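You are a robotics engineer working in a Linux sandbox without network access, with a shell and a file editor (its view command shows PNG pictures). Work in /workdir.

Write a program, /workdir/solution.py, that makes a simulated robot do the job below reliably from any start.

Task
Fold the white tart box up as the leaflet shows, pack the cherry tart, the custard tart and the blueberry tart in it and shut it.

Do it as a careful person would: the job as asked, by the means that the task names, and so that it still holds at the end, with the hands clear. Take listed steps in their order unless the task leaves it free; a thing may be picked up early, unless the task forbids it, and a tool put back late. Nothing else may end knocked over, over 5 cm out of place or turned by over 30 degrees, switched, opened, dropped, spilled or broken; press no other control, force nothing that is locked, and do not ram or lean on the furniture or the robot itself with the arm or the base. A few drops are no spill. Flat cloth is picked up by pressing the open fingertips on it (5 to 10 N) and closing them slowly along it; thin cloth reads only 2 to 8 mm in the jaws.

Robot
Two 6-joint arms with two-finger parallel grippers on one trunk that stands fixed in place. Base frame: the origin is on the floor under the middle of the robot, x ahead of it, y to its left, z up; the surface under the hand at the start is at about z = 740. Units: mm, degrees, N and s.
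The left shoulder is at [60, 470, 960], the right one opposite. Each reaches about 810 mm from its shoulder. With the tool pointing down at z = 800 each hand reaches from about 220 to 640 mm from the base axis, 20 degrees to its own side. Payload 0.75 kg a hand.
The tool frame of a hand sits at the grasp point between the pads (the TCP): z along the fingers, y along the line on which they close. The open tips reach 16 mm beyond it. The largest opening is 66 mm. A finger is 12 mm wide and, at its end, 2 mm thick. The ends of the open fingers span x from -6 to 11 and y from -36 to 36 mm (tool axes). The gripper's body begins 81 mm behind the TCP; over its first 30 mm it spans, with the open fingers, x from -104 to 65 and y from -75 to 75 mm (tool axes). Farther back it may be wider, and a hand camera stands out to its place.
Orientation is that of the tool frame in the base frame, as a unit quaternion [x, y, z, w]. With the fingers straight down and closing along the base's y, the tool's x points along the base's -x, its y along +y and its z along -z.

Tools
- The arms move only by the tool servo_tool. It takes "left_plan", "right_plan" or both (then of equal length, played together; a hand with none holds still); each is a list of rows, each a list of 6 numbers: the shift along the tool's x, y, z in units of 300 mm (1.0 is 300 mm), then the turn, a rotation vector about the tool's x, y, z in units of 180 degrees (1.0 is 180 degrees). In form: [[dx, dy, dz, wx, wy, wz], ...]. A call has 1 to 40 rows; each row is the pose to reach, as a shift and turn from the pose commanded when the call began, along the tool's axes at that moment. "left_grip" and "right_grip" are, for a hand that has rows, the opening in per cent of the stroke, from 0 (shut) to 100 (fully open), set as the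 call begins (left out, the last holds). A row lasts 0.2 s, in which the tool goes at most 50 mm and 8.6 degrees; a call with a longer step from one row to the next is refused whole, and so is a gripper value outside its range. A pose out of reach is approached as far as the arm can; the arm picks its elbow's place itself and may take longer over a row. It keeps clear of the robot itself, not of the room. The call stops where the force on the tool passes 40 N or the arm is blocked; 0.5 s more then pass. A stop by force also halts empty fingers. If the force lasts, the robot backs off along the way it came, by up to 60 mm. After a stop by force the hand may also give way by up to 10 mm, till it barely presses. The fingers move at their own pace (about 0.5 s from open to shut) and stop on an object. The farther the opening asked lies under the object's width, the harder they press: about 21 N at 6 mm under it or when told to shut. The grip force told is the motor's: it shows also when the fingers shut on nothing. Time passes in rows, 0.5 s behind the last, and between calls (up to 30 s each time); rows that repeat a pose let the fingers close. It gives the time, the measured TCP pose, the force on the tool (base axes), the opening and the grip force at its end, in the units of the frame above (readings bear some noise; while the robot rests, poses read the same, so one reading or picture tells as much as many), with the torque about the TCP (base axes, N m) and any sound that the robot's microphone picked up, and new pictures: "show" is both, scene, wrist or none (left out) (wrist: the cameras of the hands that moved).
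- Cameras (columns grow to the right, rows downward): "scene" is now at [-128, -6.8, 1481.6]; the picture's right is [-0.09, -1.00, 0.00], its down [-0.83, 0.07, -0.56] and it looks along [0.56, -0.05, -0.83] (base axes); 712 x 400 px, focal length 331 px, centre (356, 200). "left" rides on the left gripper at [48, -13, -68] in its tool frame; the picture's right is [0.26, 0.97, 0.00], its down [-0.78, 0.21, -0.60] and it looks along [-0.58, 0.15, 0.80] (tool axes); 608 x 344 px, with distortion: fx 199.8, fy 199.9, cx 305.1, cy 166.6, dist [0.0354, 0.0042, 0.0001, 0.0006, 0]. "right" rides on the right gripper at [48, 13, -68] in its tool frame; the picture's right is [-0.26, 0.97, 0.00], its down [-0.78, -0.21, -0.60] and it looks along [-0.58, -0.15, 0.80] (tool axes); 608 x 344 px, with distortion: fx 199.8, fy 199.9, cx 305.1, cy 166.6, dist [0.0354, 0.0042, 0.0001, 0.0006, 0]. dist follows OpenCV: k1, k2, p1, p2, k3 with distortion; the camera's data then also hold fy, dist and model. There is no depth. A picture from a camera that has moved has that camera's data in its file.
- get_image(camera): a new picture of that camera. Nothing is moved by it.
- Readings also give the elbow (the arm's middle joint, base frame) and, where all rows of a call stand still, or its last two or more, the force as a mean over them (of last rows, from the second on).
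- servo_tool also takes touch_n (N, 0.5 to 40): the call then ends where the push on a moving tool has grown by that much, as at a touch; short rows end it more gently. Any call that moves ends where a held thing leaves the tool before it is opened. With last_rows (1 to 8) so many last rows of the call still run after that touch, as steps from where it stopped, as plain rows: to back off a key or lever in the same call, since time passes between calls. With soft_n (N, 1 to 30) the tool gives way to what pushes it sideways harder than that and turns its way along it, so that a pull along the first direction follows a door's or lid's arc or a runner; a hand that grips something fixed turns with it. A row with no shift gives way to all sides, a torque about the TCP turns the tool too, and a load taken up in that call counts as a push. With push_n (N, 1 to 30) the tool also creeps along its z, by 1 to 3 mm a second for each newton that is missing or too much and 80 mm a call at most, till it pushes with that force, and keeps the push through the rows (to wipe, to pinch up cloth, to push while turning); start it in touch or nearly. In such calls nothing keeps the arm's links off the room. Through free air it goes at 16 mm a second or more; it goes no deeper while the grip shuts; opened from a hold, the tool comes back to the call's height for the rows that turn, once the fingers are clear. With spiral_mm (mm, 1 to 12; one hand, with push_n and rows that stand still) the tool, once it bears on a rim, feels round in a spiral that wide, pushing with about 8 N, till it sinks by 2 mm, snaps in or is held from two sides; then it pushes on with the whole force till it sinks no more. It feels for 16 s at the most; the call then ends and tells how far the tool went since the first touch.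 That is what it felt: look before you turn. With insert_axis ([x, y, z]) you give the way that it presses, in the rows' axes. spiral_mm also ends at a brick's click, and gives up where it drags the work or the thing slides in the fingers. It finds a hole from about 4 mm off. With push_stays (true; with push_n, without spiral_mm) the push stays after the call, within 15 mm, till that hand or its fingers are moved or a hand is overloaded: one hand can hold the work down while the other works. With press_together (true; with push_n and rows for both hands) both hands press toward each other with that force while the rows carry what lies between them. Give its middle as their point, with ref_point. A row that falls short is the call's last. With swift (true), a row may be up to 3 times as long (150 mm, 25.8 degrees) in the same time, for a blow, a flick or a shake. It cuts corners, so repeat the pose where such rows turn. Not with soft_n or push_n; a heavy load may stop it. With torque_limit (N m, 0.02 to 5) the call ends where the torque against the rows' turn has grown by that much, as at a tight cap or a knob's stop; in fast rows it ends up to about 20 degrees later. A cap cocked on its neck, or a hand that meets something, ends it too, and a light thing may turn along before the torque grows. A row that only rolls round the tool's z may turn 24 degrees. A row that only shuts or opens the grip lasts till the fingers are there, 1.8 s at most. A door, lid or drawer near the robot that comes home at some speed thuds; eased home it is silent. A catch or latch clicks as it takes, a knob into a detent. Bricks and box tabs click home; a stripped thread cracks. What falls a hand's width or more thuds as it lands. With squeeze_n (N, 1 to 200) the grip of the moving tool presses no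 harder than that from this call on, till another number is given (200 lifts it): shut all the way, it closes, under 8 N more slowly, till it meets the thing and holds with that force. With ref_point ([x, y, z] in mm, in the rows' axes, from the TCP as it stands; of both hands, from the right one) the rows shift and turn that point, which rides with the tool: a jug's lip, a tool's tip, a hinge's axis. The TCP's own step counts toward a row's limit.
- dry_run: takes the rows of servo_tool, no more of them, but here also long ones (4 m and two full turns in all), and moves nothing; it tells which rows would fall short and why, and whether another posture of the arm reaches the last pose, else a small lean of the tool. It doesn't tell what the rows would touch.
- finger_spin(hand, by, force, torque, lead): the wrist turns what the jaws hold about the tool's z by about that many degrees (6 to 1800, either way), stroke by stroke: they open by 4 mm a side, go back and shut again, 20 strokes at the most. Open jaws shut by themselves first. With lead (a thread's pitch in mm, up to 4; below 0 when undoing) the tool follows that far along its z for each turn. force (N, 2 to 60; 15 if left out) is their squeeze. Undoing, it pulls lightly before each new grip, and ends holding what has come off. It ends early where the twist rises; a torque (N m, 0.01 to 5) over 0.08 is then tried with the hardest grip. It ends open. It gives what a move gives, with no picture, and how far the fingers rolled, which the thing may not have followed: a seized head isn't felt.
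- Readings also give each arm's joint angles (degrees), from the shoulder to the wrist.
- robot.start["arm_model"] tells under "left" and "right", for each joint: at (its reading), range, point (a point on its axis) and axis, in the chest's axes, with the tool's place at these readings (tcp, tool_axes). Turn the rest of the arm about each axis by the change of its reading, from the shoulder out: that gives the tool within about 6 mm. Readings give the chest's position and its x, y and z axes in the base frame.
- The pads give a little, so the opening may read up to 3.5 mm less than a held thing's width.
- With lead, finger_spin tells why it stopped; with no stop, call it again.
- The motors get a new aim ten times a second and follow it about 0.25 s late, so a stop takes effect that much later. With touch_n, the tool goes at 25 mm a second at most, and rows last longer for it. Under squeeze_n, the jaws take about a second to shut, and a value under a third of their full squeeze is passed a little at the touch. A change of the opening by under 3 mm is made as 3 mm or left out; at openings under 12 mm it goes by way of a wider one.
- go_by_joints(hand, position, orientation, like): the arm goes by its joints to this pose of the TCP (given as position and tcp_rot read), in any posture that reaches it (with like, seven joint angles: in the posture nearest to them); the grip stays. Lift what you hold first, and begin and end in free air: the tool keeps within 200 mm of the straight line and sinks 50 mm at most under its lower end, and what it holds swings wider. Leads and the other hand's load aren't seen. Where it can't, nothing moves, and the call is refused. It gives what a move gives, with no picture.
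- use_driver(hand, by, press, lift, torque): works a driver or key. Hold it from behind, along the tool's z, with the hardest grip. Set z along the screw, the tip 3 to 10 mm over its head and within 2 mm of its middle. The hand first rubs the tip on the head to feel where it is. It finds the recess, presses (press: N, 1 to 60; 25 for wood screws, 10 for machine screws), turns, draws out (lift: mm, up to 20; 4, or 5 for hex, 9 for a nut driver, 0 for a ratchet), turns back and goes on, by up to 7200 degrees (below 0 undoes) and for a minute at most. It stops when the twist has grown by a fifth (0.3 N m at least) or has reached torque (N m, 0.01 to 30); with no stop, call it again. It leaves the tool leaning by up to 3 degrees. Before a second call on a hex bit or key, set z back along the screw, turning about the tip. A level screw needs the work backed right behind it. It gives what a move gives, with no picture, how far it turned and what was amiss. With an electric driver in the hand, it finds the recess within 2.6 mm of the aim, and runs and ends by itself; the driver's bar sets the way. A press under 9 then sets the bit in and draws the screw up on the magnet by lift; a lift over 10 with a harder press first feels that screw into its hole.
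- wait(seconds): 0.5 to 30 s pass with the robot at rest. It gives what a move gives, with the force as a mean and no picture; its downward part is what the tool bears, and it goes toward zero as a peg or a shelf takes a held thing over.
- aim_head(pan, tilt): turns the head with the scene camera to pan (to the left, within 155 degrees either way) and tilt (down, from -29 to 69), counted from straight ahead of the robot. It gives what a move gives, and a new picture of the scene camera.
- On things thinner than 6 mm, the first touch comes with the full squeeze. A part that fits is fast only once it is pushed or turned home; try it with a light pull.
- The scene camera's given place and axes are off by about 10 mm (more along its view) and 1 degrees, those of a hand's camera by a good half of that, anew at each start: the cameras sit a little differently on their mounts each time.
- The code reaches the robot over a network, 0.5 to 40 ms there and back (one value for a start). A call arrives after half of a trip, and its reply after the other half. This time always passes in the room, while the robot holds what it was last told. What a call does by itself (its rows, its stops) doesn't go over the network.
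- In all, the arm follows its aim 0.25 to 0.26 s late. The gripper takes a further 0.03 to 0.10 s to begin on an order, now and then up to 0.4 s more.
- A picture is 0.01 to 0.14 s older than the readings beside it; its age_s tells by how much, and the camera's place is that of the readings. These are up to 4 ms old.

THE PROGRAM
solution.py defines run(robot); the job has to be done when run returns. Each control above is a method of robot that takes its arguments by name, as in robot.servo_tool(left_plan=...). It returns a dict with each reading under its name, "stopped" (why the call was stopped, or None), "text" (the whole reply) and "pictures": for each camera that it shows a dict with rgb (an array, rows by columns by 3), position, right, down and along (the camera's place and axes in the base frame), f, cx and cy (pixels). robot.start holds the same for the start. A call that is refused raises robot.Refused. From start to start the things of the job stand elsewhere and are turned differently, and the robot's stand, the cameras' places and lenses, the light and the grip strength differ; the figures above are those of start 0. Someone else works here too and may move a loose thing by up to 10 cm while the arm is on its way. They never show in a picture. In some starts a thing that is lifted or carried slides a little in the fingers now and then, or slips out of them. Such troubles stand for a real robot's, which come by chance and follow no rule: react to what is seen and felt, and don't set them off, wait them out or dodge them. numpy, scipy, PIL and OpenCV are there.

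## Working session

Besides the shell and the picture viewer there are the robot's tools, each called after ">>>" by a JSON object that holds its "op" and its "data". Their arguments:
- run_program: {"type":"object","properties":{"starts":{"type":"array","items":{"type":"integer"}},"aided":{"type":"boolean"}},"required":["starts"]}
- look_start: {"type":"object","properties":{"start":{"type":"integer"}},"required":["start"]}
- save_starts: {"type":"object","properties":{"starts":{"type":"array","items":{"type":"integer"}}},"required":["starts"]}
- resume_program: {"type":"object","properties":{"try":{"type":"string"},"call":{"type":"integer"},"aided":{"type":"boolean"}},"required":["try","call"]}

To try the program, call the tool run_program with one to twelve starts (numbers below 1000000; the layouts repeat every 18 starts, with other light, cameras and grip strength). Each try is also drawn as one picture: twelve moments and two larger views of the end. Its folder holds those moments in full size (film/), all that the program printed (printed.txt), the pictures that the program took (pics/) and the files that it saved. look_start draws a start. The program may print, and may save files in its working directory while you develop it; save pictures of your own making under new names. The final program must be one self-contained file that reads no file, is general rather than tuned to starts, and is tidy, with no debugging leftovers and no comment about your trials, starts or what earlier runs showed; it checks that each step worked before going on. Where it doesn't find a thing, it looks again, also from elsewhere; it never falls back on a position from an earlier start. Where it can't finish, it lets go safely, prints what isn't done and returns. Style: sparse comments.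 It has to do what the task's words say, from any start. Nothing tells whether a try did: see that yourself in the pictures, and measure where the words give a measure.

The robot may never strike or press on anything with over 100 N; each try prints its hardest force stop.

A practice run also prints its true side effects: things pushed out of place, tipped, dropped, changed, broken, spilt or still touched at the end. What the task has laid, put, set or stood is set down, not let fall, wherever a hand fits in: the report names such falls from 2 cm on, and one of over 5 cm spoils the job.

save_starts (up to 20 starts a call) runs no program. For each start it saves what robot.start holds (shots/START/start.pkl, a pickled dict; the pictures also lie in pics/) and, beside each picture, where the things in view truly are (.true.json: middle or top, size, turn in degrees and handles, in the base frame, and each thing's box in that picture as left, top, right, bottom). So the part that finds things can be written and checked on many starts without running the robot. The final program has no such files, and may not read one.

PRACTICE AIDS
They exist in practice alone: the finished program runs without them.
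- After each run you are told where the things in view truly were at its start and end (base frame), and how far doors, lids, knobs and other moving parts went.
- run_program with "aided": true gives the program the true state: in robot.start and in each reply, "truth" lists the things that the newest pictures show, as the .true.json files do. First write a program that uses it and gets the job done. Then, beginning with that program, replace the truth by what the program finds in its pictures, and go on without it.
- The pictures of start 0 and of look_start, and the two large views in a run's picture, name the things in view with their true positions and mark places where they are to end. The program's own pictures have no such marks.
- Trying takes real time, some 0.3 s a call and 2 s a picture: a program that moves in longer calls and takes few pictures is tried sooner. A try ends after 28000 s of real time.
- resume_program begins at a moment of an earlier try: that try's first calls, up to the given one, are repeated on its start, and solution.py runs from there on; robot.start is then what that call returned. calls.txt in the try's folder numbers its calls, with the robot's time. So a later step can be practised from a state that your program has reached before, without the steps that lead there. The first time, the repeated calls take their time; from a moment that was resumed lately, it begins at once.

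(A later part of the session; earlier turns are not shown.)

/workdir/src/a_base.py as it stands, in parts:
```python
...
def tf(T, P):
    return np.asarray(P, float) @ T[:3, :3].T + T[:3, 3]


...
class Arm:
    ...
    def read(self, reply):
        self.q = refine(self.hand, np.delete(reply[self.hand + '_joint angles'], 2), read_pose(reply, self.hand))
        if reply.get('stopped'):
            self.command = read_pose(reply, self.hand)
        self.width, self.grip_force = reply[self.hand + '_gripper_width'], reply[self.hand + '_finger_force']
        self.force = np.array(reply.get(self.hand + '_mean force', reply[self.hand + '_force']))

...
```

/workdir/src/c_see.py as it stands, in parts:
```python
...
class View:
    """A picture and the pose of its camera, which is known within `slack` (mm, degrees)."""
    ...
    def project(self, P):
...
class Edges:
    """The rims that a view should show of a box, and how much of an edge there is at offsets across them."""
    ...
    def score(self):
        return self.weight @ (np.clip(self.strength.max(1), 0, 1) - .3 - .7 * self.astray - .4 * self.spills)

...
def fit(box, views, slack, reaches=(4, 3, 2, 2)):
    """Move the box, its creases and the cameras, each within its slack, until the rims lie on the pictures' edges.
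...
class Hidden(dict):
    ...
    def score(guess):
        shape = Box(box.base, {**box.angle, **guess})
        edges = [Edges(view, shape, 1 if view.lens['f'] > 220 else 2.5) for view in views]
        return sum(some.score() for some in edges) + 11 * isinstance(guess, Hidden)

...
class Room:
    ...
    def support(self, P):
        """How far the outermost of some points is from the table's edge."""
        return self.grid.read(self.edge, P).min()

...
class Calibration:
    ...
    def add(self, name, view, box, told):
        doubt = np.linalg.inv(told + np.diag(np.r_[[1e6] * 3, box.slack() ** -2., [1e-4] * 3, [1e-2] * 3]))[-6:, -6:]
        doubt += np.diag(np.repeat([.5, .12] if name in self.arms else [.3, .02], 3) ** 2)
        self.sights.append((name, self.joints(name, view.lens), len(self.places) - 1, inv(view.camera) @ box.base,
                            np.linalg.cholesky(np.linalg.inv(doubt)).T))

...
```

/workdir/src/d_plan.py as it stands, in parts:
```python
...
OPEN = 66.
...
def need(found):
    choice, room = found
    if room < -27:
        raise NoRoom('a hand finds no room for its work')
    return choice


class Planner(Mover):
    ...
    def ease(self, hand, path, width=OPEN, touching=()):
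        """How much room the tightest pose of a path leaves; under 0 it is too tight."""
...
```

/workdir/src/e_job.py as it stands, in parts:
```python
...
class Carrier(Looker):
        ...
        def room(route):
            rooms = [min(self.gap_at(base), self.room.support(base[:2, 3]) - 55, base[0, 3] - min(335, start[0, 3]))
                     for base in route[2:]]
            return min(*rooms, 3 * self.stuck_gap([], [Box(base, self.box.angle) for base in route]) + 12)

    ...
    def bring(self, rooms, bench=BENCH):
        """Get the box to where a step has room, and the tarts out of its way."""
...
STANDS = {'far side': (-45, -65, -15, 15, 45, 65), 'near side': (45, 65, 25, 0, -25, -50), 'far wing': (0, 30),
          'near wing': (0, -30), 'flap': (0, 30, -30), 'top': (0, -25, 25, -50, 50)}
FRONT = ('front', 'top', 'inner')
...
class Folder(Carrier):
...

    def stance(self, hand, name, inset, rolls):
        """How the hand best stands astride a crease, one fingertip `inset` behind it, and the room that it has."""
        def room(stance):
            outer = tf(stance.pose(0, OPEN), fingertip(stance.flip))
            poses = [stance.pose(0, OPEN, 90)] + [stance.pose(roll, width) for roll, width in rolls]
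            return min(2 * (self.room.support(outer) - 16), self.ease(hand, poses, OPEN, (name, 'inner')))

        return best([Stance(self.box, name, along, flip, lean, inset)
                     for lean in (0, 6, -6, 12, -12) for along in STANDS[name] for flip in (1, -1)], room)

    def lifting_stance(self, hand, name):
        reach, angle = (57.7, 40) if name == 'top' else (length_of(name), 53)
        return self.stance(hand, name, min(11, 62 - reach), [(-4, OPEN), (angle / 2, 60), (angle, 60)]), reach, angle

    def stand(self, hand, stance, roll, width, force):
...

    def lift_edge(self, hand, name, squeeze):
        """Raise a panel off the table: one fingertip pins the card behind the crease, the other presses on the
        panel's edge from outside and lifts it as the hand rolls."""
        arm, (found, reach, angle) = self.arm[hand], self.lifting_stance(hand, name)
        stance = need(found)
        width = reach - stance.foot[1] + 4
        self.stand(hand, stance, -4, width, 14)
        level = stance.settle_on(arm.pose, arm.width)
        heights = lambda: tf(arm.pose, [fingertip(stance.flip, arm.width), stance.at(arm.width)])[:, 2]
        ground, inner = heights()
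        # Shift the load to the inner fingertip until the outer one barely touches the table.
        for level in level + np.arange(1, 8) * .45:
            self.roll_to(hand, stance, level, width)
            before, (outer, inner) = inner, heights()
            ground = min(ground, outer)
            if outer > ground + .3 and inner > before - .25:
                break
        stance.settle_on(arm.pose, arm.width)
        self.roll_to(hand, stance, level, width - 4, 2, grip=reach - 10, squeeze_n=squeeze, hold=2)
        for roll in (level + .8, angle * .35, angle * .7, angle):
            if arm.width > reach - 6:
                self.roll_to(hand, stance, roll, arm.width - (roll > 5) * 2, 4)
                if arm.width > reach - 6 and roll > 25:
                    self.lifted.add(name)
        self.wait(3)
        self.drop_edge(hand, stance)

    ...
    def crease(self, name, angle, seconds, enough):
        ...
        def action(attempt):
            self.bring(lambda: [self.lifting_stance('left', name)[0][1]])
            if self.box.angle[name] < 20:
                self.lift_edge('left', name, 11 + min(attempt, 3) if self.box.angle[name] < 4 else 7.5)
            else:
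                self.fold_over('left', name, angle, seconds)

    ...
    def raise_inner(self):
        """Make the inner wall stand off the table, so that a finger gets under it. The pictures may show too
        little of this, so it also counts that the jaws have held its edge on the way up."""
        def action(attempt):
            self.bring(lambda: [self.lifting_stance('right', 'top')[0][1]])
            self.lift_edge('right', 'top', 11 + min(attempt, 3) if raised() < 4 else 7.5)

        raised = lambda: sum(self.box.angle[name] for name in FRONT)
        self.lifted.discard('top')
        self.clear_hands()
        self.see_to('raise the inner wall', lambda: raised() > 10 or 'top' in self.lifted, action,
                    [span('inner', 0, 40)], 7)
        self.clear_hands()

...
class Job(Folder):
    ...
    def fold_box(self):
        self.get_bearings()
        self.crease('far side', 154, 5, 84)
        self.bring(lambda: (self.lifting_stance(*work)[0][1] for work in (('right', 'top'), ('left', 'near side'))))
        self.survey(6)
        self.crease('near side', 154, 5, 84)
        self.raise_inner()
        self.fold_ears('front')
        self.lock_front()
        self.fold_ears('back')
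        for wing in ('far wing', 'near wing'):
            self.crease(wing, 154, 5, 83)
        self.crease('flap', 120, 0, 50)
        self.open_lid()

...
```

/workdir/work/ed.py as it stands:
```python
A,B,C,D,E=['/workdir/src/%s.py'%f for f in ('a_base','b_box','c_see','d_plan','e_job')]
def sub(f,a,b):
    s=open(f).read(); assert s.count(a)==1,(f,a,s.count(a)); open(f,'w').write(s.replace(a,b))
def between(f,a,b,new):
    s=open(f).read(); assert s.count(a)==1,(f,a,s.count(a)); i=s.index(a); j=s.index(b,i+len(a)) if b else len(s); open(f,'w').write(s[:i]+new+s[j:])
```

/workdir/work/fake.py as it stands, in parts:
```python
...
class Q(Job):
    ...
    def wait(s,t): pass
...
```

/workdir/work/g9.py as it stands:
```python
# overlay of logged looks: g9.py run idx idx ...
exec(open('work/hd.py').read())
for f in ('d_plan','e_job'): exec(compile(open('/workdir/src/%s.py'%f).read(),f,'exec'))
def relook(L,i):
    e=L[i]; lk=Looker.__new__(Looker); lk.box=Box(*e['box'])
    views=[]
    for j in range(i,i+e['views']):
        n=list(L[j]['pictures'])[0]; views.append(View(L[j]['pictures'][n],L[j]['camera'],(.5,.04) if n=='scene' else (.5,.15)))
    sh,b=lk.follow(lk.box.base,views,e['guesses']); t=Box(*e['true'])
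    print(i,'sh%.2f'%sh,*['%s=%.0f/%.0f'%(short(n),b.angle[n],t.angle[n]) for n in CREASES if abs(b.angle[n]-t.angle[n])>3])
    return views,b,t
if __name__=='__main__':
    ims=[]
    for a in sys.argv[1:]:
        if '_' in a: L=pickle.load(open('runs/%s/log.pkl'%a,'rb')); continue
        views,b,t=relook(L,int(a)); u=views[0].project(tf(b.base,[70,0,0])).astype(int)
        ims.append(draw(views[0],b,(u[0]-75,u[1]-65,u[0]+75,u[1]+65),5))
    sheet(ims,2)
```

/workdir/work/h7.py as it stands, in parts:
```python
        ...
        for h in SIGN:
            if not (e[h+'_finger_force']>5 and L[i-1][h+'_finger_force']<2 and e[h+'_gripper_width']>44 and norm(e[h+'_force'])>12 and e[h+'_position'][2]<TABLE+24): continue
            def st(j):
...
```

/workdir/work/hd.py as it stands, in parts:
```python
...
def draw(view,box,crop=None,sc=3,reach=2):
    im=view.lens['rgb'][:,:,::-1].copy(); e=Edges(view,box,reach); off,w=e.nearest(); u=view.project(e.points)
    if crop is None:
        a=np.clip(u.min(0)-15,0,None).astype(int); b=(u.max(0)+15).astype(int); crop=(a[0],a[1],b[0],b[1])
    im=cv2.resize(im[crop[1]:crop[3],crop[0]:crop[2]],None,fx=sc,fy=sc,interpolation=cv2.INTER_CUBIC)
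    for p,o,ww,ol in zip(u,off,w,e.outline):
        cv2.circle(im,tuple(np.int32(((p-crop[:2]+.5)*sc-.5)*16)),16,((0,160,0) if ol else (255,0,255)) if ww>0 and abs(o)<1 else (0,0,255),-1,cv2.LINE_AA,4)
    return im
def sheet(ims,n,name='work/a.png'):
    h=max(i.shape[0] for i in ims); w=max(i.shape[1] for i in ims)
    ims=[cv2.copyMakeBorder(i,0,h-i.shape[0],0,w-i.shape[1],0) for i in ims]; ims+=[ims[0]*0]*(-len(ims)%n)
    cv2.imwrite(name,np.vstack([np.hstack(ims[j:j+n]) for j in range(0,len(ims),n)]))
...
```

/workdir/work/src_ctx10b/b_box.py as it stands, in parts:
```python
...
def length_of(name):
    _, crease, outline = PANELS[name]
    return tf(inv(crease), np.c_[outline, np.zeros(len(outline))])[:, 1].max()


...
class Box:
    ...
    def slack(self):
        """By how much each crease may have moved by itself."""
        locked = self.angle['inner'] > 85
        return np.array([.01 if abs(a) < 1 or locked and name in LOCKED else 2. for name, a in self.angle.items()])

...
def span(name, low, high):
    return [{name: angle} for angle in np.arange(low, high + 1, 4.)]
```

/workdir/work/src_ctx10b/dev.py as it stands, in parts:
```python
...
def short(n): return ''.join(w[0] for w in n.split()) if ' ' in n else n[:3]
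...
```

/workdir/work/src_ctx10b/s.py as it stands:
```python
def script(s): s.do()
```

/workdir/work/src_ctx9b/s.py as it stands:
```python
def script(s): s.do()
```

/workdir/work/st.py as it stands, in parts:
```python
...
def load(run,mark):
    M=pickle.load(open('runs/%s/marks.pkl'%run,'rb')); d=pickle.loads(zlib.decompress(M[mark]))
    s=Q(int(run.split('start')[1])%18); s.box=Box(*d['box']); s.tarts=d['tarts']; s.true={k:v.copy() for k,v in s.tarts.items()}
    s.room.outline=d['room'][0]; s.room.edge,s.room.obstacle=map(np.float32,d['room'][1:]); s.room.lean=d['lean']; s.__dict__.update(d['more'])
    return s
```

```bash
cd /workdir; export OMP_NUM_THREADS=1; cat > /tmp/e2.py <<'E'
exec(open('work/ed.py').read())
sub(E,"""'flap': (0, 30, -30), 'top': (0, -25, 25, -50, 50)}""","""'flap': (0, 30, -30), 'inner': (0, -20, 20, -50, 50)}""")
sub(E,'''    def stance(self, hand, name, inset, rolls):''','''    def stance(self, hand, name, inset, rolls, spare=0):''')
sub(E,'''            return min(2 * (self.room.support(outer) - 16), self.ease(hand, poses, OPEN, (name, 'inner')))
''','''            return min(2 * (self.room.support(outer) - 16), self.ease(hand, poses, OPEN, (name, 'inner')) + spare)
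''')
sub(E,'''    def lifting_stance(self, hand, name):
        reach, angle = (57.7, 40) if name == 'top' else (length_of(name), 53)
        return self.stance(hand, name, min(11, 62 - reach), [(-4, OPEN), (angle / 2, 60), (angle, 60)]), reach, angle
''','''    def lifting_stance(self, hand, name, slips=0):
        """After slips the hand stands closer to the crease, or more upright at the cost of some room."""
        reach, angle = (51, 40) if name == 'inner' else (length_of(name), 53)
        inset = 3.5 if slips % 2 else min(11, 62 - reach)
        rolls = [(-4, OPEN), (angle / 2, 60), (angle, 60)]
        return self.stance(hand, name, inset, rolls, 12 * (slips % 4 > 1)), reach, angle
''')
sub(E,'''    def lift_edge(self, hand, name, squeeze):''','''    def lift_edge(self, hand, name, attempt):''')
sub(E,'''        arm, (found, reach, angle) = self.arm[hand], self.lifting_stance(hand, name)
        stance = need(found)
''','''        arm, flat = self.arm[hand], self.box.angle[name] < 4
        found, reach, angle = self.lifting_stance(hand, name, attempt * flat)
        stance = need(found)
''')
sub(E,'''grip=reach - 10, squeeze_n=squeeze, hold=2)''','''grip=reach - 10, squeeze_n=11 if flat else 7.5, hold=2)''')
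sub(E,'''self.lift_edge('left', name, 11 + min(attempt, 3) if self.box.angle[name] < 4 else 7.5)''','''self.lift_edge('left', name, attempt)''')
sub(E,'''            self.bring(lambda: [self.lifting_stance('right', 'top')[0][1]])
            self.lift_edge('right', 'top', 11 + min(attempt, 3) if raised() < 4 else 7.5)
''','''            self.bring(lambda: [self.lifting_stance('right', 'inner')[0][1]])
            self.lift_edge('right', 'inner', attempt)
''')
sub(E,"self.lifted.discard('top')","self.lifted.discard('inner')")
sub(E,"""'top' in self.lifted, action,
                    [span('inner', 0, 40)], 7)""","""'inner' in self.lifted, action,
                    [span('inner', 0, 40)], 8)""")
sub(E,"(('right', 'top'), ('left', 'near side'))","(('right', 'inner'), ('left', 'near side'))")
E
python /tmp/e2.py; grep -n "'top'" src/e_job.py work/fake.py; cat work/fake.py | head -80
```

```text
src/e_job.py:348:FRONT = ('front', 'top', 'inner')
src/e_job.py:349:FRONT_STATES = [LOCKED] + [{'front': a, 'top': share * a, 'inner': b}
src/e_job.py:567:        if angle['front'] > 30 and angle['top'] + angle['inner'] > 70:
work/fake.py:44:    def lift_edge(s,h,n,q): super().lift_edge(h,n,q); s.box.angle.update({'inner':18} if n=='top' else {n:28}); s.creep()
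import sys,types,io,contextlib
exec(open('work/hd.py').read())
for f in ('d_plan','e_job'): exec(compile(open('/workdir/src/%s.py'%f).read(),'/workdir/src/%s.py'%f,'exec'))
class Q(Job):
    # seed 0: exact; seeds 1..99: creep and vision noise; from 100: layout shaken too
    def __init__(s,k,seed=0):
        Mover.__init__=lambda s,r: None; Calibration.__init__=lambda *a: None
        s.arm={h:Arm(h) for h in SIGN}; s.clicks=0; super().__init__(types.SimpleNamespace(start=None)); s.robot=types.SimpleNamespace(Refused=KeyboardInterrupt)
        st,b,T=shot(k); s.box=b; s.out=[]; s.worst={}; s.what='start'; s.rng=np.random.default_rng(seed*100+k); s.seed=seed; s.n=0
        for h,a in s.arm.items(): a.goal=PARK[h]; a.width=66; a.grip_force=0; a.q=ik(h,a.goal)
        p=st['pictures']['scene']; v=View(p,told_pose(p),(15,1.5)); fit(Box(b.base),[v],np.r_[[.001]*3,b.slack()],(12,8,4,3,2))
        if PARKED.get(k): v=View(*PARKED[k],(1,1))
        d=shift(*s.noise(4,2),0); v.camera=d@v.camera; b.base=d@b.base
        s.room.add_table(v,b); s.room.add_leaflet(v,b)
        s.true={n:np.array(T[n+' tart']['centre'][:2])+d[:2,3] for n in TARTS}
        if seed>=100:
            for _ in range(200):
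                B=shift(*s.noise(30,2),0)@b.base@pose(rz(s.noise(7,1)[0])); c={n:x+s.noise(35,2) for n,x in s.true.items()}; cl=s.clearance([Box(B)]); P=np.array(list(c.values()))
                if s.gap_at(B)>-10 and s.room.support(Box(B).rims())>-5 and s.room.grid.read(cl,P).min()>35 and s.room.support(P)>35 and stretch(P).max()<690 and P[:,0].min()>260 and s.room.gap(np.c_[P,[TABLE]*3])>50 and min(norm(P-np.roll(P,1,0),axis=1))>65:
                    b.base=B; s.true=c; break
        s.out.append('[%.0f %.0f %.0f]'%(*b.base[:2,3],yaw_of(b.base))+' '.join('%s(%.0f,%.0f)'%(n[:2],*x) for n,x in s.true.items())+' |')
    def noise(s,sd,n): return s.rng.normal(0,sd*(s.seed>0),n)
    def creep(s,sd=4): s.box.base=shift(*s.noise(sd,2),0)@s.box.base@pose(rz(s.noise(.6,1)[0]))
    def wait(s,t): pass
    def anchor(s,h): pass
    def get_bearings(s): s.find_tarts()
    def survey(s,n): s.clear_hands()
    def view(s,n): pass
    def look(s,*a): pass
    def follow(s,b,*a): return 1,s.box
    def peek(s,*a): pass
    def note_tarts(s,v,kinds,*a):
        for k in kinds: s.tarts[k]=s.true[k].copy(); s.axes[k]=UP; s.unsure=s.unsure-{k}
    def settle(s,*a): pass
    def insist(s,*a,**k): pass
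    def box_at(s,b):
        inn=[k for k in s.tarts if s.packed(k)]; super().box_at(b); s.true.update({k:s.tarts[k].copy() for k in inn})
    def carry(s,kind,hand,pick,put):
        s.n+=1; s.out.append('%s:%s(%.0f,%.0f)%d/%d'%(kind[:2],hand[0],*tf(put,PAD)[:2],*[round(deg(np.arccos(-T[2,2]))) for T in (pick,put)])); super().carry(kind,hand,pick,put); s.true[kind]=tf(put,PAD)[:2]+s.noise(2.5,2)
    def moved(s,r,t): s.box_at(r[-1]); s.creep(2); s.out.append('%s[%.0f %.0f %.0f g%.0f]'%(t,*r[-1][:2,3],yaw_of(r[-1]),min(s.gap_at(b) for b in r)+18))
    def slide(s,r): super().slide(r); s.moved(r,'')
    def drag(s,r): super().drag(r); s.moved(r,'drag')
    def see_to(s,what,*a,**k): s.what=what; s.out.append(''.join(w[0] for w in what.split()[2:]).upper()); super().see_to(what,*a,**k)
    def lift_edge(s,h,n,q): super().lift_edge(h,n,q); s.box.angle.update({'inner':18} if n=='top' else {n:28}); s.creep()
    def fold_over(s,h,n,a,t): super().fold_over(h,n,a,t); s.box.angle[n]=(90+s.noise(2,1)[0]) if a>130 else 60; s.creep(2)
    def twist_ear(s,h,n): super().twist_ear(h,n); s.box.angle[n]=87; s.creep(2)
    def lift_lid(s): super().lift_lid(); s.box.angle['back']=18; s.creep(1)
    def curl_front(s): super().curl_front(); s.clicks=2; s.creep(2)
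    def pack_tarts(s): s.what='pack'; s.out.append('P'); super().pack_tarts()
    def go(s,h,*path,grip=None,press=None,squeeze_n=None,**k):
        a=s.arm[h]
        if grip is not None: a.width=45 if squeeze_n==3 else grip
        if press is not None: a.press=press
        for T in divide(a.goal,path,30,10):
            q=ik(h,T)
            if q is None: raise Failed('REACH')
            P=tf(T,block_points(hand_blocks(h,a.width)))
            for t,m in (('j',min((q-Q_MIN).min(),(Q_MAX-q).min(),q[4]-8,q[2]-20)-3),('deck',block_gap(DECK,P)-12),('leaf',s.room.gap(P)-10)):
                if m<s.worst.get((s.what,t),0): s.worst[s.what,t]=m
        a.goal=T; a.q=q
PARKED={}
def ev(a):
    t=time.time(); s=Q(*a); f=io.StringIO(); bad=''
    with contextlib.redirect_stdout(f):
        s.do()
    msgs=f.getvalue().split('\n')[:-1]; bad=''.join(m for m in msgs if 'Not done' in m); msgs=[m for m in msgs if not m.startswith(('Not done','The box is'))]; w={'%s %s'%k:round(v) for k,v in s.worst.items() if v<-2}
    return a,bad,s.n,'%d:%d t%.0f '%(*a,time.time()-t)+' '.join(s.out)[:700]+' '+bad+('\n      '+str(w) if w else '')+''.join('\n      %dx %s'%(msgs.count(m),m) for m in dict.fromkeys(msgs)),len(msgs)
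if __name__=='__main__':
    import multiprocessing as mp
    # fake.py seeds layouts [-v]
    seeds=eval('[%s]'%sys.argv[1]) if len(sys.argv)>1 else [0]; ks=eval('[%s]'%sys.argv[2]) if len(sys.argv)>2 else range(18); R=[]
    for r in mp.Pool(int(__import__('os').environ.get('NP',2))).imap(ev,[(k,sd) for sd in seeds for k in ks]):
        R.append(r)
        if r[1] or r[4] or '-v' in sys.argv: print(r[3],flush=True)
    print('failed',[r[0] for r in R if r[1]],'of',len(R),'carries',np.mean([r[2] for r in R]))
```

```bash
cd /workdir; export OMP_NUM_THREADS=1; cat > /tmp/e3.py <<'E'
exec(open('work/ed.py').read())
sub(E,'''                if arm.width > reach - 6 and roll > 25:
                    self.lifted.add(name)
        self.wait(3)
''','''        if arm.width > reach - 6 and arm.grip_force > 2.5:
            self.lifted.add(name)
        self.wait(3)
''')
sub('work/fake.py',"{'inner':18} if n=='top'","{'inner':18} if n=='inner'")
E
python /tmp/e3.py; grep -h "SAW" runs/075_*/printed.txt | awk '{n=0; for(i=1;i<=NF;i++) if($i=="SAW"){split($(i+1),a,"[=/]"); d=a[2]-a[3]; if(d>9||d<-9) n=1} if(n) print}' | cut -c1-170 | grep -v "fs=-" | head -60; grep -B3 -A12 "near back ear" runs/075_start66/printed.txt | cut -c1-170
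```

```text
# 286 (414 27 -76) fs=87 ffe=-10 fbe=-31 err [-3.7  0.5  0. ] sh0.88 SAW fbe=-4/-31
# 294 (414 27 -76) fs=89 ffe=-31 fbe=-31 err [-4.2  0.6  0. ] sh0.89 SAW fbe=-53/-31
# 302 (414 27 -76) fs=89 ffe=-31 fbe=-31 err [-4.2  0.6  0. ] sh0.89 SAW fbe=-53/-31
# 103 (404 269 -45) fs=35 ffe=0 fbe=0 err [3.4 3.4 0.3] sh0.88 SAW fbe=-10/0
# 77 (327 213 -37) fs=27 ffe=0 fbe=0 err [0.6 2.7 0.2] sh0.90 SAW fbe=-13/0
# 81 (327 213 -37) err [0.3 2.4 0.3] sh0.90 SAW fbe=-13/0
# 555 (400 -30 -82) nbe=87 err [-2.4  1.  -0.5] sh0.78 SAW nbe=74/87
# 559 (400 -29 -82) err [-2.4  1.7 -0.5] sh0.81 SAW nbe=76/87
# 105 (296 183 -26) fs=36 ffe=-0 fbe=0 err [ 0.8  0.5 -0.2] sh0.93 SAW fbe=-20/0
# 109 (296 183 -26) err [ 0.3  0.9 -0.1] sh0.95 SAW fbe=-20/0
# 118 (380 13 -92) fs=39 ffe=0 fbe=0 err [2.3 5.3 0.5] sh0.90 SAW fbe=-13/0
# 122 (380 13 -92) err [2.4 5.1 0.5] sh0.88 SAW fbe=-12/0
# 534 (434 -19 -77) nbe=86 err [3.9 4.9 0.3] sh0.77 SAW nbe=0/86
# 538 (434 -19 -77) err [5.3 4.7 0.5] sh0.89 SAW nbe=0/86
# 78 (416 58 -64) fs=28 ffe=-0 fbe=0 err [ 0.1 -2.2 -0.4] sh0.92 SAW fbe=-13/0
# 82 (416 58 -64) err [ 0.3 -1.6 -0.3] sh0.90 SAW fbe=-12/0
# 105 (408 56 -63) fs=42 ffe=-0 fbe=0 err [ 0.  -1.8 -0.5] sh0.90 SAW fbe=-13/0
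# 109 (408 56 -63) err [-0.  -1.6 -0.5] sh0.89 SAW fbe=-12/0
# 251 (409 60 -65) ns=83 nfe=1 nbe=1 err [ 0.1 -2.1 -0.6] sh0.66 SAW ns=107/83
# 255 (409 60 -65) err [-0.6 -2.2 -0.6] sh0.67 SAW ns=106/83
# 118 (399 211 -46) fs=36 ffe=0 fbe=0 err [ 7.1 -1.  -0.1] sh0.82 SAW fbe=-14/0
# 122 (399 211 -46) err [ 7.  -0.9 -0.1] sh0.86 SAW fbe=-13/0
# 899 (432 2 -78) bac=36 err [ 0.9 -2.  -0. ] sh0.55 SAW bac=45/36 SAW lid=-0/13 SAW fla=68/63 SAW nbe=80/84
# 930 (430 3 -78) err [ 1.2 -1.4  0.6] sh0.64 SAW bac=43/35 SAW lid=-0/12 SAW fla=68/63
# 952 (430 3 -78) err [ 1.5 -1.4  0.5] sh0.67 SAW bac=43/35 SAW lid=-0/12 SAW fla=68/63
# 974 (430 3 -78) err [ 1.6 -1.4  0.4] sh0.66 SAW bac=43/35 SAW lid=-0/12 SAW fla=69/63
# 985 (430 3 -79) err [1.1 0.4 0.7] sh0.49 SAW lid=-0/12 SAW fla=70/63
  tarts off 484 {'cu': array([6., 4.]), 'bl': array([6., 4.]), 'ch': array([5., 7.])}
  slide 484 to (435 -15 -76)
# 521 (433 -19 -77) fbe=87 err [3.4 4.8 0.6] sh0.89
== 522 fold the near back ear t1006
# 534 (434 -19 -77) nbe=86 err [3.9 4.9 0.3] sh0.77 SAW nbe=0/86
# 538 (434 -19 -77) err [5.3 4.7 0.5] sh0.89 SAW nbe=0/86
# 547 (434 -19 -77) nbe=94 err [3.5 5.  0.3] sh0.85
== 554 fold the far wing t1124
# 580 (433 -19 -77) fw=9 err [3.4 5.5 0.4] sh0.73
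# 606 (433 -19 -77) fw=42 err [3.1 5.  0.4] sh0.73
# 631 (433 -19 -77) fw=94 err [3.6 5.  0.5] sh0.78 SAW fw=88/94
== 632 fold the near wing t1261
  NOTE 652 stopped in row 4 (left hand): the force on the tool passed its limit at 40 N 
fold the near wing: the left hand was stopped (stopped in row 4 (left hand): the force on the tool passed its limit at 40 N (the readings are from after the stop); the co
# 656 (432 -20 -78) nw=24 err [3.5 4.7 0.7] sh0.93
# 683 (430 -19 -78) nw=90 err [3.1 4.5 0.6] sh0.78
```

```bash
cd /workdir; export OMP_NUM_THREADS=1; cat > work/h8.py <<'E'
# overlays of all views of a look: h8.py run idx ...
exec(open('work/g9.py').read().split("if __name__")[0])
ims=[]
for a in sys.argv[1:]:
    if '_' in a: L=pickle.load(open('runs/%s/log.pkl'%a,'rb')); continue
    views,b,t=relook(L,int(a)); u=views[0].project(tf(b.base,[-40,0,0])).astype(int)
    ims.append(draw(views[0],b,(u[0]-101,u[1]-57,u[0]+101,u[1]+57),3))
    for v in views[1:2]: ims.append(draw(v,b,(0,0,608,344),1,3))
sheet(ims,2)
E
python work/h8.py 075_start66 534 538 075_start63 555
```

```text
534 sh0.77 nbe=0/86
538 sh0.89 nbe=0/86Traceback (most recent call last):
  File "/workdir/work/h8.py", line 6, in <module>
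    views,b,t=relook(L,int(a)); u=views[0].project(tf(b.base,[-40,0,0])).astype(int)
              ~~~~~~^^^^^^^^^^
  File "<string>", line 5, in relook
KeyError: 'box'
```

View /workdir/work/a.png

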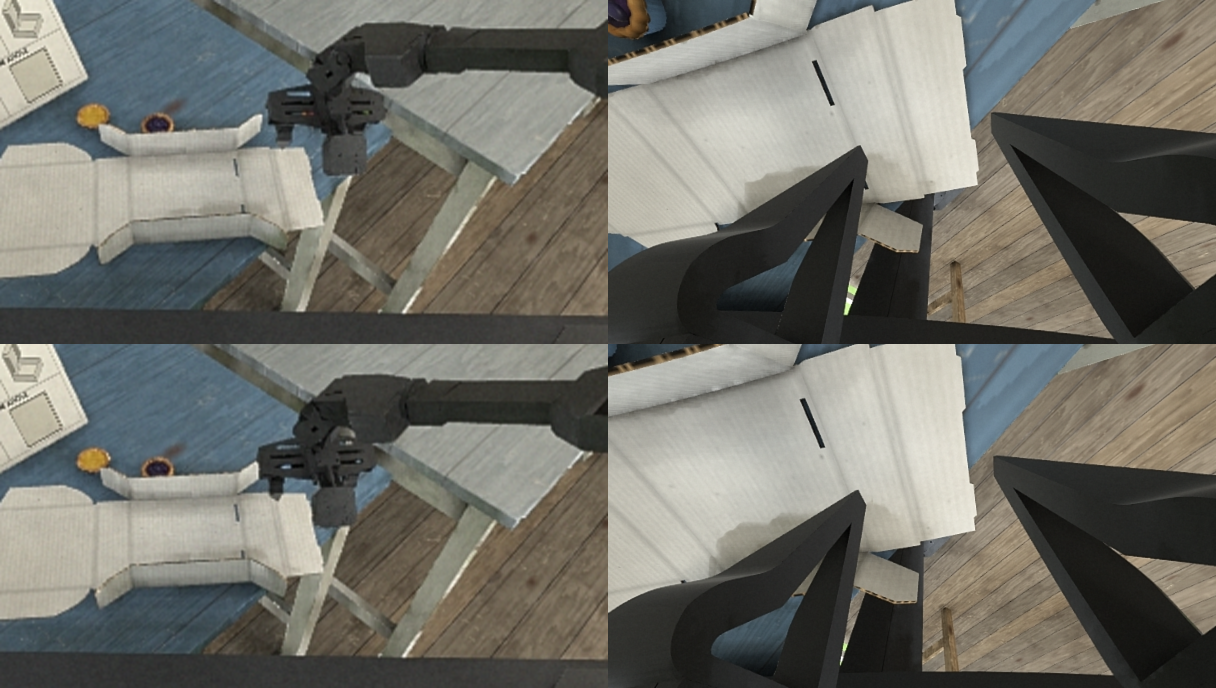

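```bash
cd /workdir; export OMP_NUM_THREADS=1; grep -l "nbe=74/87" runs/075_*/printed.txt; r=$(grep -l "nbe=74/87" runs/075_*/printed.txt | cut -d/ -f2); python work/h8.py 075_start66 534 $r 555
```

```text
runs/075_start64/printed.txt
534 sh0.77 nbe=0/86
555 sh0.78 nbe=74/87
```

View /workdir/work/a.png

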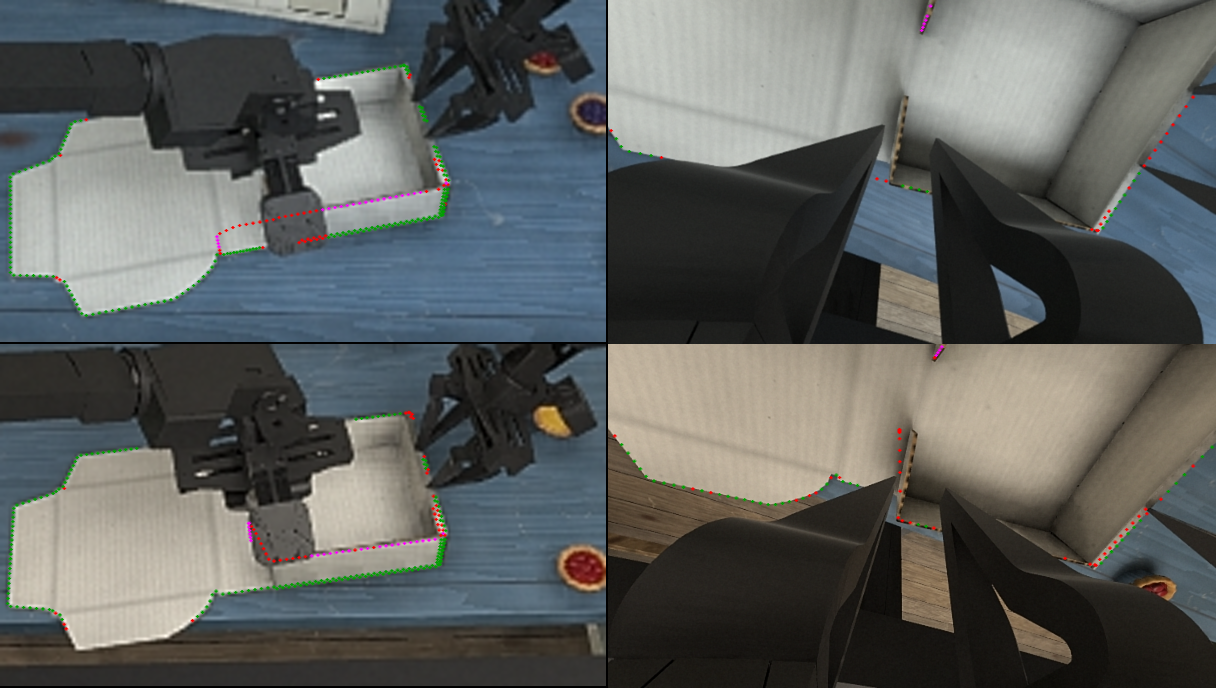

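```bash
cd /workdir; export OMP_NUM_THREADS=1; cat > work/h9.py <<'E'
exec(open('work/g9.py').read().split("if __name__")[0])
for r in sys.argv[1:]:
    L=pickle.load(open(r+'/log.pkl','rb'))
    for i,e in enumerate(L):
        if e.get('tag')!='look' or not e.get('guesses') or 'true' not in e: continue
        name=list(e['guesses'][0][0])[0]
        if 'ear' not in name: continue
        views=[]
        for j in range(i,i+e['views']):
            n=list(L[j]['pictures'])[0]; views.append(View(L[j]['pictures'][n],L[j]['camera'],(.5,.04) if n=='scene' else (.5,.15)))
        box=Box(*e['box']); box.angle[name]=87.; fit(box, views, np.r_[10, 10, 3, box.slack() / 20], (5, 3))
        S=[]
        for g in span(name,-52,108):
            shape=Box(box.base,{**box.angle,**g}); S.append([Edges(v,shape,1 if v.lens['f']>220 else 2.5).score() for v in views])
        S=np.array(S); A=np.arange(-52,109,4); S-=S[A==88]; T=S.sum(1); h='left' if 'back' in name else 'right'
        w=[(L[j][h+'_gripper_width'],L[j][h+'_finger_force']) for j in range(i-7,i) if h+'_gripper_width' in L[j] and L[j][h+'_finger_force']>5]
        print(r[-2:],i,short(name),'true %.0f'%e['true'][1][name],'best',A[T.argmax()],'%.1f'%T.max(),'| <60:',A[T[A<60].argmax()],'%.1f'%T[A<60].max(),S[T[A<60].argmax()],'| at -36',S[A==-36][0],'w',[x[0] for x in w])
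E
(python work/h9.py runs/075_start57 runs/075_start6[134] > /tmp/a.txt & python work/h9.py runs/075_start6[5679] runs/075_start70 > /tmp/b.txt; wait); cat /tmp/a.txt /tmp/b.txt | sort -k3,3 -s
```

```text
57 483 fbe true 88 best 88 0.0 | <60: 56 -16.2 [-8.3 -7.9] | at -36 [-19.7 -17.6] w [2.0, 2.1, 2.0, 2.0]
61 527 fbe true 87 best 88 0.0 | <60: 56 -14.4 [-7.7 -6.8] | at -36 [-19.5 -17.4] w [2.3, 2.3, 2.3, 2.3]
63 487 fbe true 87 best 88 0.0 | <60: 56 -15.1 [-7.7 -7.3] | at -36 [-18.6 -15.6] w [2.0, 2.0, 2.0, 2.0]
64 539 fbe true 88 best 88 0.0 | <60: 56 -18.7 [-10.4  -8.3] | at -36 [-21.3 -20.3] w [2.3, 2.3, 2.3, 2.0]
65 511 fbe true 87 best 88 0.0 | <60: 56 -14.5 [-6.9 -7.6] | at -36 [-17.7 -20.9] w [2.2, 2.2, 2.2, 2.2]
66 521 fbe true 87 best 88 0.0 | <60: 56 -13.2 [-5.9 -7.3] | at -36 [-20.3 -18.6] w [2.1, 2.2, 2.2, 2.2]
67 536 fbe true 87 best 84 0.4 | <60: 56 -9.3 [-3.6 -5.7] | at -36 [-12.7 -14.7] w [2.1, 2.1, 2.1, 2.1]
69 590 fbe true 87 best 88 0.0 | <60: 56 -11.1 [-4.1 -7.1] | at -36 [-17.  -25.4] w [2.2, 2.2, 2.2, 2.2]
70 631 fbe true 87 best 88 0.0 | <60: 56 -12.1 [-3.7 -8.4] | at -36 [-13.9 -18.1] w [2.1, 2.1, 2.1, 2.1]
57 384 ffe true 87 best 84 1.6 | <60: 56 -17.5 [-8.8 -8.7] | at -36 [-14.7 -27.6] w [2.1, 2.1, 2.1, 2.1]
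61 418 ffe true 87 best 88 0.0 | <60: 56 -18.7 [-9.2 -9.4] | at -36 [-11.4 -19. ] w [2.3, 2.3, 2.3, 2.3]
63 387 ffe true 87 best 84 2.4 | <60: 56 -17.9 [-8.7 -9.1] | at -36 [-13.3 -19.6] w [2.0, 2.0, 2.0, 2.0]
64 395 ffe true 87 best 88 0.0 | <60: 56 -19.0 [-9.1 -9.9] | at -36 [-15.1 -28. ] w [2.0, 2.0, 2.0, 2.0]
65 395 ffe true 87 best 84 0.2 | <60: 56 -11.0 [-4.2 -6.8] | at -36 [ -8.6 -17.3] w [2.2, 2.2, 2.2, 2.2]
66 398 ffe true 87 best 88 0.0 | <60: 56 -20.3 [ -9.6 -10.7] | at -36 [-15.6 -21.2] w [2.2, 2.2, 2.2, 2.2]
67 395 ffe true 87 best 88 0.0 | <60: 56 -18.0 [ -7.6 -10.4] | at -36 [-12.2 -16.9] w [2.1, 2.1, 2.1, 1.9]
69 477 ffe true 87 best 84 2.3 | <60: 52 -9.6 [-2.9 -6.7] | at -36 [ -8.8 -19.2] w [2.2, 2.2, 2.2, 2.2]
70 515 ffe true 86 best 84 2.8 | <60: 56 -15.9 [ -5.8 -10. ] | at -36 [-11.6 -20.6] w [2.1, 2.1, 2.2, 2.1]
57 499 nbe true 87 best 80 1.3 | <60: 4 -2.6 [ 4.6 -7.2] | at -36 [-14.4  -6.7] w [2.0, 2.1, 2.1, 2.0]
61 543 nbe true 87 best 88 0.0 | <60: 24 -10.6 [  0.8 -11.5] | at -36 [-14.1 -12.1] w [2.3, 2.3, 2.3, 2.3]
63 500 nbe true 87 best 88 0.0 | <60: 4 -7.2 [  4.9 -12.1] | at -36 [-13.5 -13. ] w [2.0, 2.0, 2.0, 2.0]
64 555 nbe true 87 best 76 1.8 | <60: 8 -2.7 [ 3.2 -5.9] | at -36 [-13.4  -3.6] w [2.0, 2.3, 2.3, 2.3]
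64 570 nbe true 89 best 88 0.0 | <60: 0 -7.0 [-1.5 -5.5] | at -36 [-18.6 -18.8] w [2.0, 2.0, 2.0, 2.0]
65 526 nbe true 86 best 88 0.0 | <60: 56 -11.4 [ -0.4 -11. ] | at -36 [-12.2 -11.8] w [2.2, 2.2, 2.2, 2.2]
66 534 nbe true 86 best 0 0.5 | <60: 0 0.5 [ 3.8 -3.3] | at -36 [-11.9  -4.5] w [2.1, 2.2, 2.2, 2.1]
66 547 nbe true 94 best 96 6.0 | <60: 0 -3.2 [ 1.2 -4.5] | at -36 [-15.1  -6.5] w []
67 552 nbe true 87 best 80 0.4 | <60: 4 -8.0 [  3.9 -11.9] | at -36 [-12.4 -10.9] w [2.1, 2.1, 2.1, 2.1]
69 604 nbe true 87 best 88 0.0 | <60: 8 -7.1 [ 2.5 -9.6] | at -36 [-11.7 -11.8] w [2.2, 2.2, 2.2, 2.2]
70 645 nbe true 79 best 80 3.7 | <60: 56 -1.0 [-0.1 -0.9] | at -36 [-9.1 -6.9] w [2.1, 4.1, 4.1, 2.2]
57 398 nfe true 87 best 88 0.0 | <60: 4 -8.8 [-1.7 -7. ] | at -36 [-19.5  -6.6] w [2.0, 2.1, 2.1, 2.1]
61 431 nfe true 86 best 84 0.2 | <60: -52 -15.4 [-7.4 -7.9] | at -36 [ -7.5 -13. ] w [2.3, 2.3, 2.3, 2.3]
63 400 nfe true 87 best 88 0.0 | <60: 0 -13.9 [-9. -5.] | at -36 [ -7.9 -11.2] w [2.0, 2.0, 2.0, 2.0]
64 409 nfe true 87 best 88 0.0 | <60: 0 -4.8 [-1.4 -3.3] | at -36 [-18.3 -11. ] w [2.0, 2.0, 2.0, 2.0]
65 408 nfe true 87 best 88 0.0 | <60: 0 -10.8 [-5.8 -4.9] | at -36 [-5.5 -9. ] w [2.2, 2.2, 2.2, 2.2]
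66 414 nfe true 86 best 84 1.0 | <60: 0 -5.5 [-1.2 -4.3] | at -36 [-18.9 -14.7] w [2.2, 2.2, 2.2, 2.2]
67 410 nfe true 87 best 88 0.0 | <60: 0 -4.4 [ 0.7 -5.1] | at -36 [-16. -18.] w [2.1, 2.1, 2.1, 2.1]
69 491 nfe true 86 best 88 0.0 | <60: 0 -10.7 [-5.4 -5.4] | at -36 [-5.  -8.5] w [2.2, 2.2, 2.2, 2.2]
70 529 nfe true 87 best 84 1.7 | <60: 0 -8.3 [-5.  -3.4] | at -36 [-3.  -8.9] w [2.1, 2.1, 2.1, 2.1]
57 255 ns true 27 best 28 115.3 | <60: 28 115.3 [67.6 47.7] | at -36 [-0.   7.4] w []
57 285 ns true 82 best 80 2.9 | <60: 56 -25.7 [ -8.8 -17. ] | at -36 [-52.1  -5.8] w []
57 309 ns true 91 best 100 20.3 | <60: 56 -75.2 [-45.6 -29.6] | at -36 [-86.9 -15.9] w []
61 301 ns true 28 best 32 114.8 | <60: 32 114.8 [59.1 55.7] | at -36 [10.5 11.4] w []
61 325 ns true 81 best 80 11.0 | <60: 56 -19.7 [ -8.9 -10.9] | at -36 [-46.9   2.1] w []
61 348 ns true 94 best 100 35.6 | <60: 56 -56.1 [-35.3 -20.7] | at -36 [-69.7  -4.1] w []
63 257 ns true 30 best 32 112.1 | <60: 32 112.1 [53.9 58.2] | at -36 [ 8.3 11.6] w []
63 287 ns true 83 best 80 11.0 | <60: 56 -35.8 [-11.5 -24.3] | at -36 [-39.4 -40.7] w []
63 311 ns true 93 best 96 15.9 | <60: 56 -86.5 [-30.6 -56. ] | at -36 [-59.8 -41.8] w []
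64 233 ns true 3 best 4 81.3 | <60: 4 81.3 [64.6 16.8] | at -36 [59.  -8.7] w []
64 259 ns true 32 best 32 124.4 | <60: 32 124.4 [71.4 53. ] | at -36 [1.4 4.8] w []
64 285 ns true 86 best 92 14.7 | <60: 56 -26.9 [-15.7 -11.2] | at -36 [-58.2  -0.5] w []
64 308 ns true 94 best 92 27.3 | <60: 56 -76.3 [-35.2 -41.1] | at -36 [-82.  -33.6] w []
65 274 ns true 32 best 36 101.8 | <60: 36 101.8 [55.7 46.1] | at -36 [12.7  1.1] w []
65 301 ns true 85 best 88 0.0 | <60: 56 -65.0 [-11.7 -53.3] | at -36 [-32.8 -70. ] w []
65 325 ns true 93 best 92 24.3 | <60: 56 -59.8 [-28.  -31.8] | at -36 [-55.3 -48.5] w []
66 249 ns true 19 best 24 116.5 | <60: 24 116.5 [67.7 48.8] | at -36 [6.  2.3] w []
66 278 ns true 46 best 48 120.1 | <60: 48 120.1 [71.2 48.9] | at -36 [-0.8 -1. ] w []
66 303 ns true 90 best 96 14.1 | <60: 56 -67.3 [-39.7 -27.6] | at -36 [-81.3 -13. ] w []
66 327 ns true 94 best 96 31.5 | <60: 56 -80.0 [-37.3 -42.8] | at -36 [-83.4 -23.8] w []
67 221 ns true 26 best 28 148.8 | <60: 28 148.8 [53.1 95.6] | at -36 [ 5.4 48.2] w []
67 251 ns true 83 best 108 3.7 | <60: 56 -48.7 [ -8.5 -40.1] | at -36 [-46.2 -28.6] w []
67 275 ns true 93 best 92 38.1 | <60: 56 -136.3 [-36.7 -99.6] | at -36 [-69.5 -86.4] w []
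69 338 ns true 22 best 24 105.2 | <60: 24 105.2 [61.3 43.8] | at -36 [18.3  2.5] w []
69 362 ns true 38 best 40 108.9 | <60: 40 108.9 [64.  44.9] | at -36 [15.5 -4.3] w []
69 388 ns true 87 best 88 0.0 | <60: 56 -32.1 [-14.7 -17.4] | at -36 [-38.6  -5.3] w []
69 410 ns true 94 best 92 24.4 | <60: 56 -64.0 [-26.5 -37.5] | at -36 [-51.4 -48.7] w []
70 349 ns true 10 best 12 131.9 | <60: 12 131.9 [62.4 69.6] | at -36 [19.7 32.5] w []
70 375 ns true 40 best 56 45.4 | <60: 56 45.4 [-8.1 53.5] | at -36 [-58.1   2.9] w []
70 400 ns true 89 best 92 2.7 | <60: 52 -70.7 [-34.7 -36.1] | at -36 [-70.  -24.3] w []
70 424 ns true 94 best 92 38.5 | <60: 52 -66.4 [-31.5 -35. ] | at -36 [-69.4 -22.3] w []
57 630 nw true 25 best 32 74.5 | <60: 32 74.5 [31.8 42.7] | at -36 [1.7 9.9] w []
57 657 nw true 60 best 56 17.6 | <60: 56 17.6 [-0.5 18.1] | at -36 [-46.5  -8.1] w []
57 679 nw true 94 best 96 19.5 | <60: 52 -45.1 [ -6.4 -38.7] | at -36 [-57.2 -38.7] w []
61 649 nw true 7 best 8 65.9 | <60: 8 65.9 [34.9 31. ] | at -36 [15.9 -2.4] w []
61 677 nw true 40 best 40 64.5 | <60: 40 64.5 [25.6 38.9] | at -36 [-6.1 22.8] w []
61 702 nw true 93 best 96 3.7 | <60: 56 -48.8 [ -7.2 -41.6] | at -36 [-47.3 -41.3] w []
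63 630 nw true 28 best 24 78.9 | <60: 24 78.9 [29.7 49.2] | at -36 [-0.6 15.5] w []
63 658 nw true 91 best 96 7.4 | <60: 56 -49.2 [ -8.  -41.3] | at -36 [-51.4 -40.9] w []
64 670 nw true 15 best 16 56.8 | <60: 16 56.8 [32.  24.7] | at -36 [11.7 -5.7] w []
64 695 nw true 45 best 52 37.6 | <60: 52 37.6 [ 3.2 34.4] | at -36 [-24.4   9.2] w []
64 720 nw true 93 best 88 0.0 | <60: 52 -47.0 [ -7. -40.] | at -36 [-51.  -39.5] w []
65 660 nw true 30 best 32 71.5 | <60: 32 71.5 [25.8 45.7] | at -36 [-1.1 15.2] w []
65 687 nw true 92 best 96 3.4 | <60: 56 -48.7 [ -6.  -42.7] | at -36 [-41.5 -42.2] w []
66 656 nw true 24 best 28 40.7 | <60: 28 40.7 [40.7] | at -36 [13.6] w []
66 683 nw true 90 best 92 2.2 | <60: 56 -78.6 [ -7.4 -71.1] | at -36 [-53.7 -72.3] w []
67 665 nw true 31 best 40 70.3 | <60: 40 70.3 [25.2 45.1] | at -36 [-4.2 20.7] w []
67 692 nw true 92 best 96 1.2 | <60: 56 -41.0 [ -8. -33.] | at -36 [-41.3 -34.1] w []
69 711 nw true 34 best 40 63.2 | <60: 40 63.2 [26.7 36.5] | at -36 [-1.7  5.5] w []
69 736 nw true 92 best 96 4.9 | <60: 52 -44.3 [ -5.4 -38.9] | at -36 [-40.  -39.2] w []
70 783 nw true 38 best 36 76.3 | <60: 36 76.3 [23.8 52.4] | at -36 [-3.9 46.8] w []
70 808 nw true 92 best 96 3.7 | <60: 56 -45.7 [ -4.9 -40.8] | at -36 [-42.  -41.6] w []
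```

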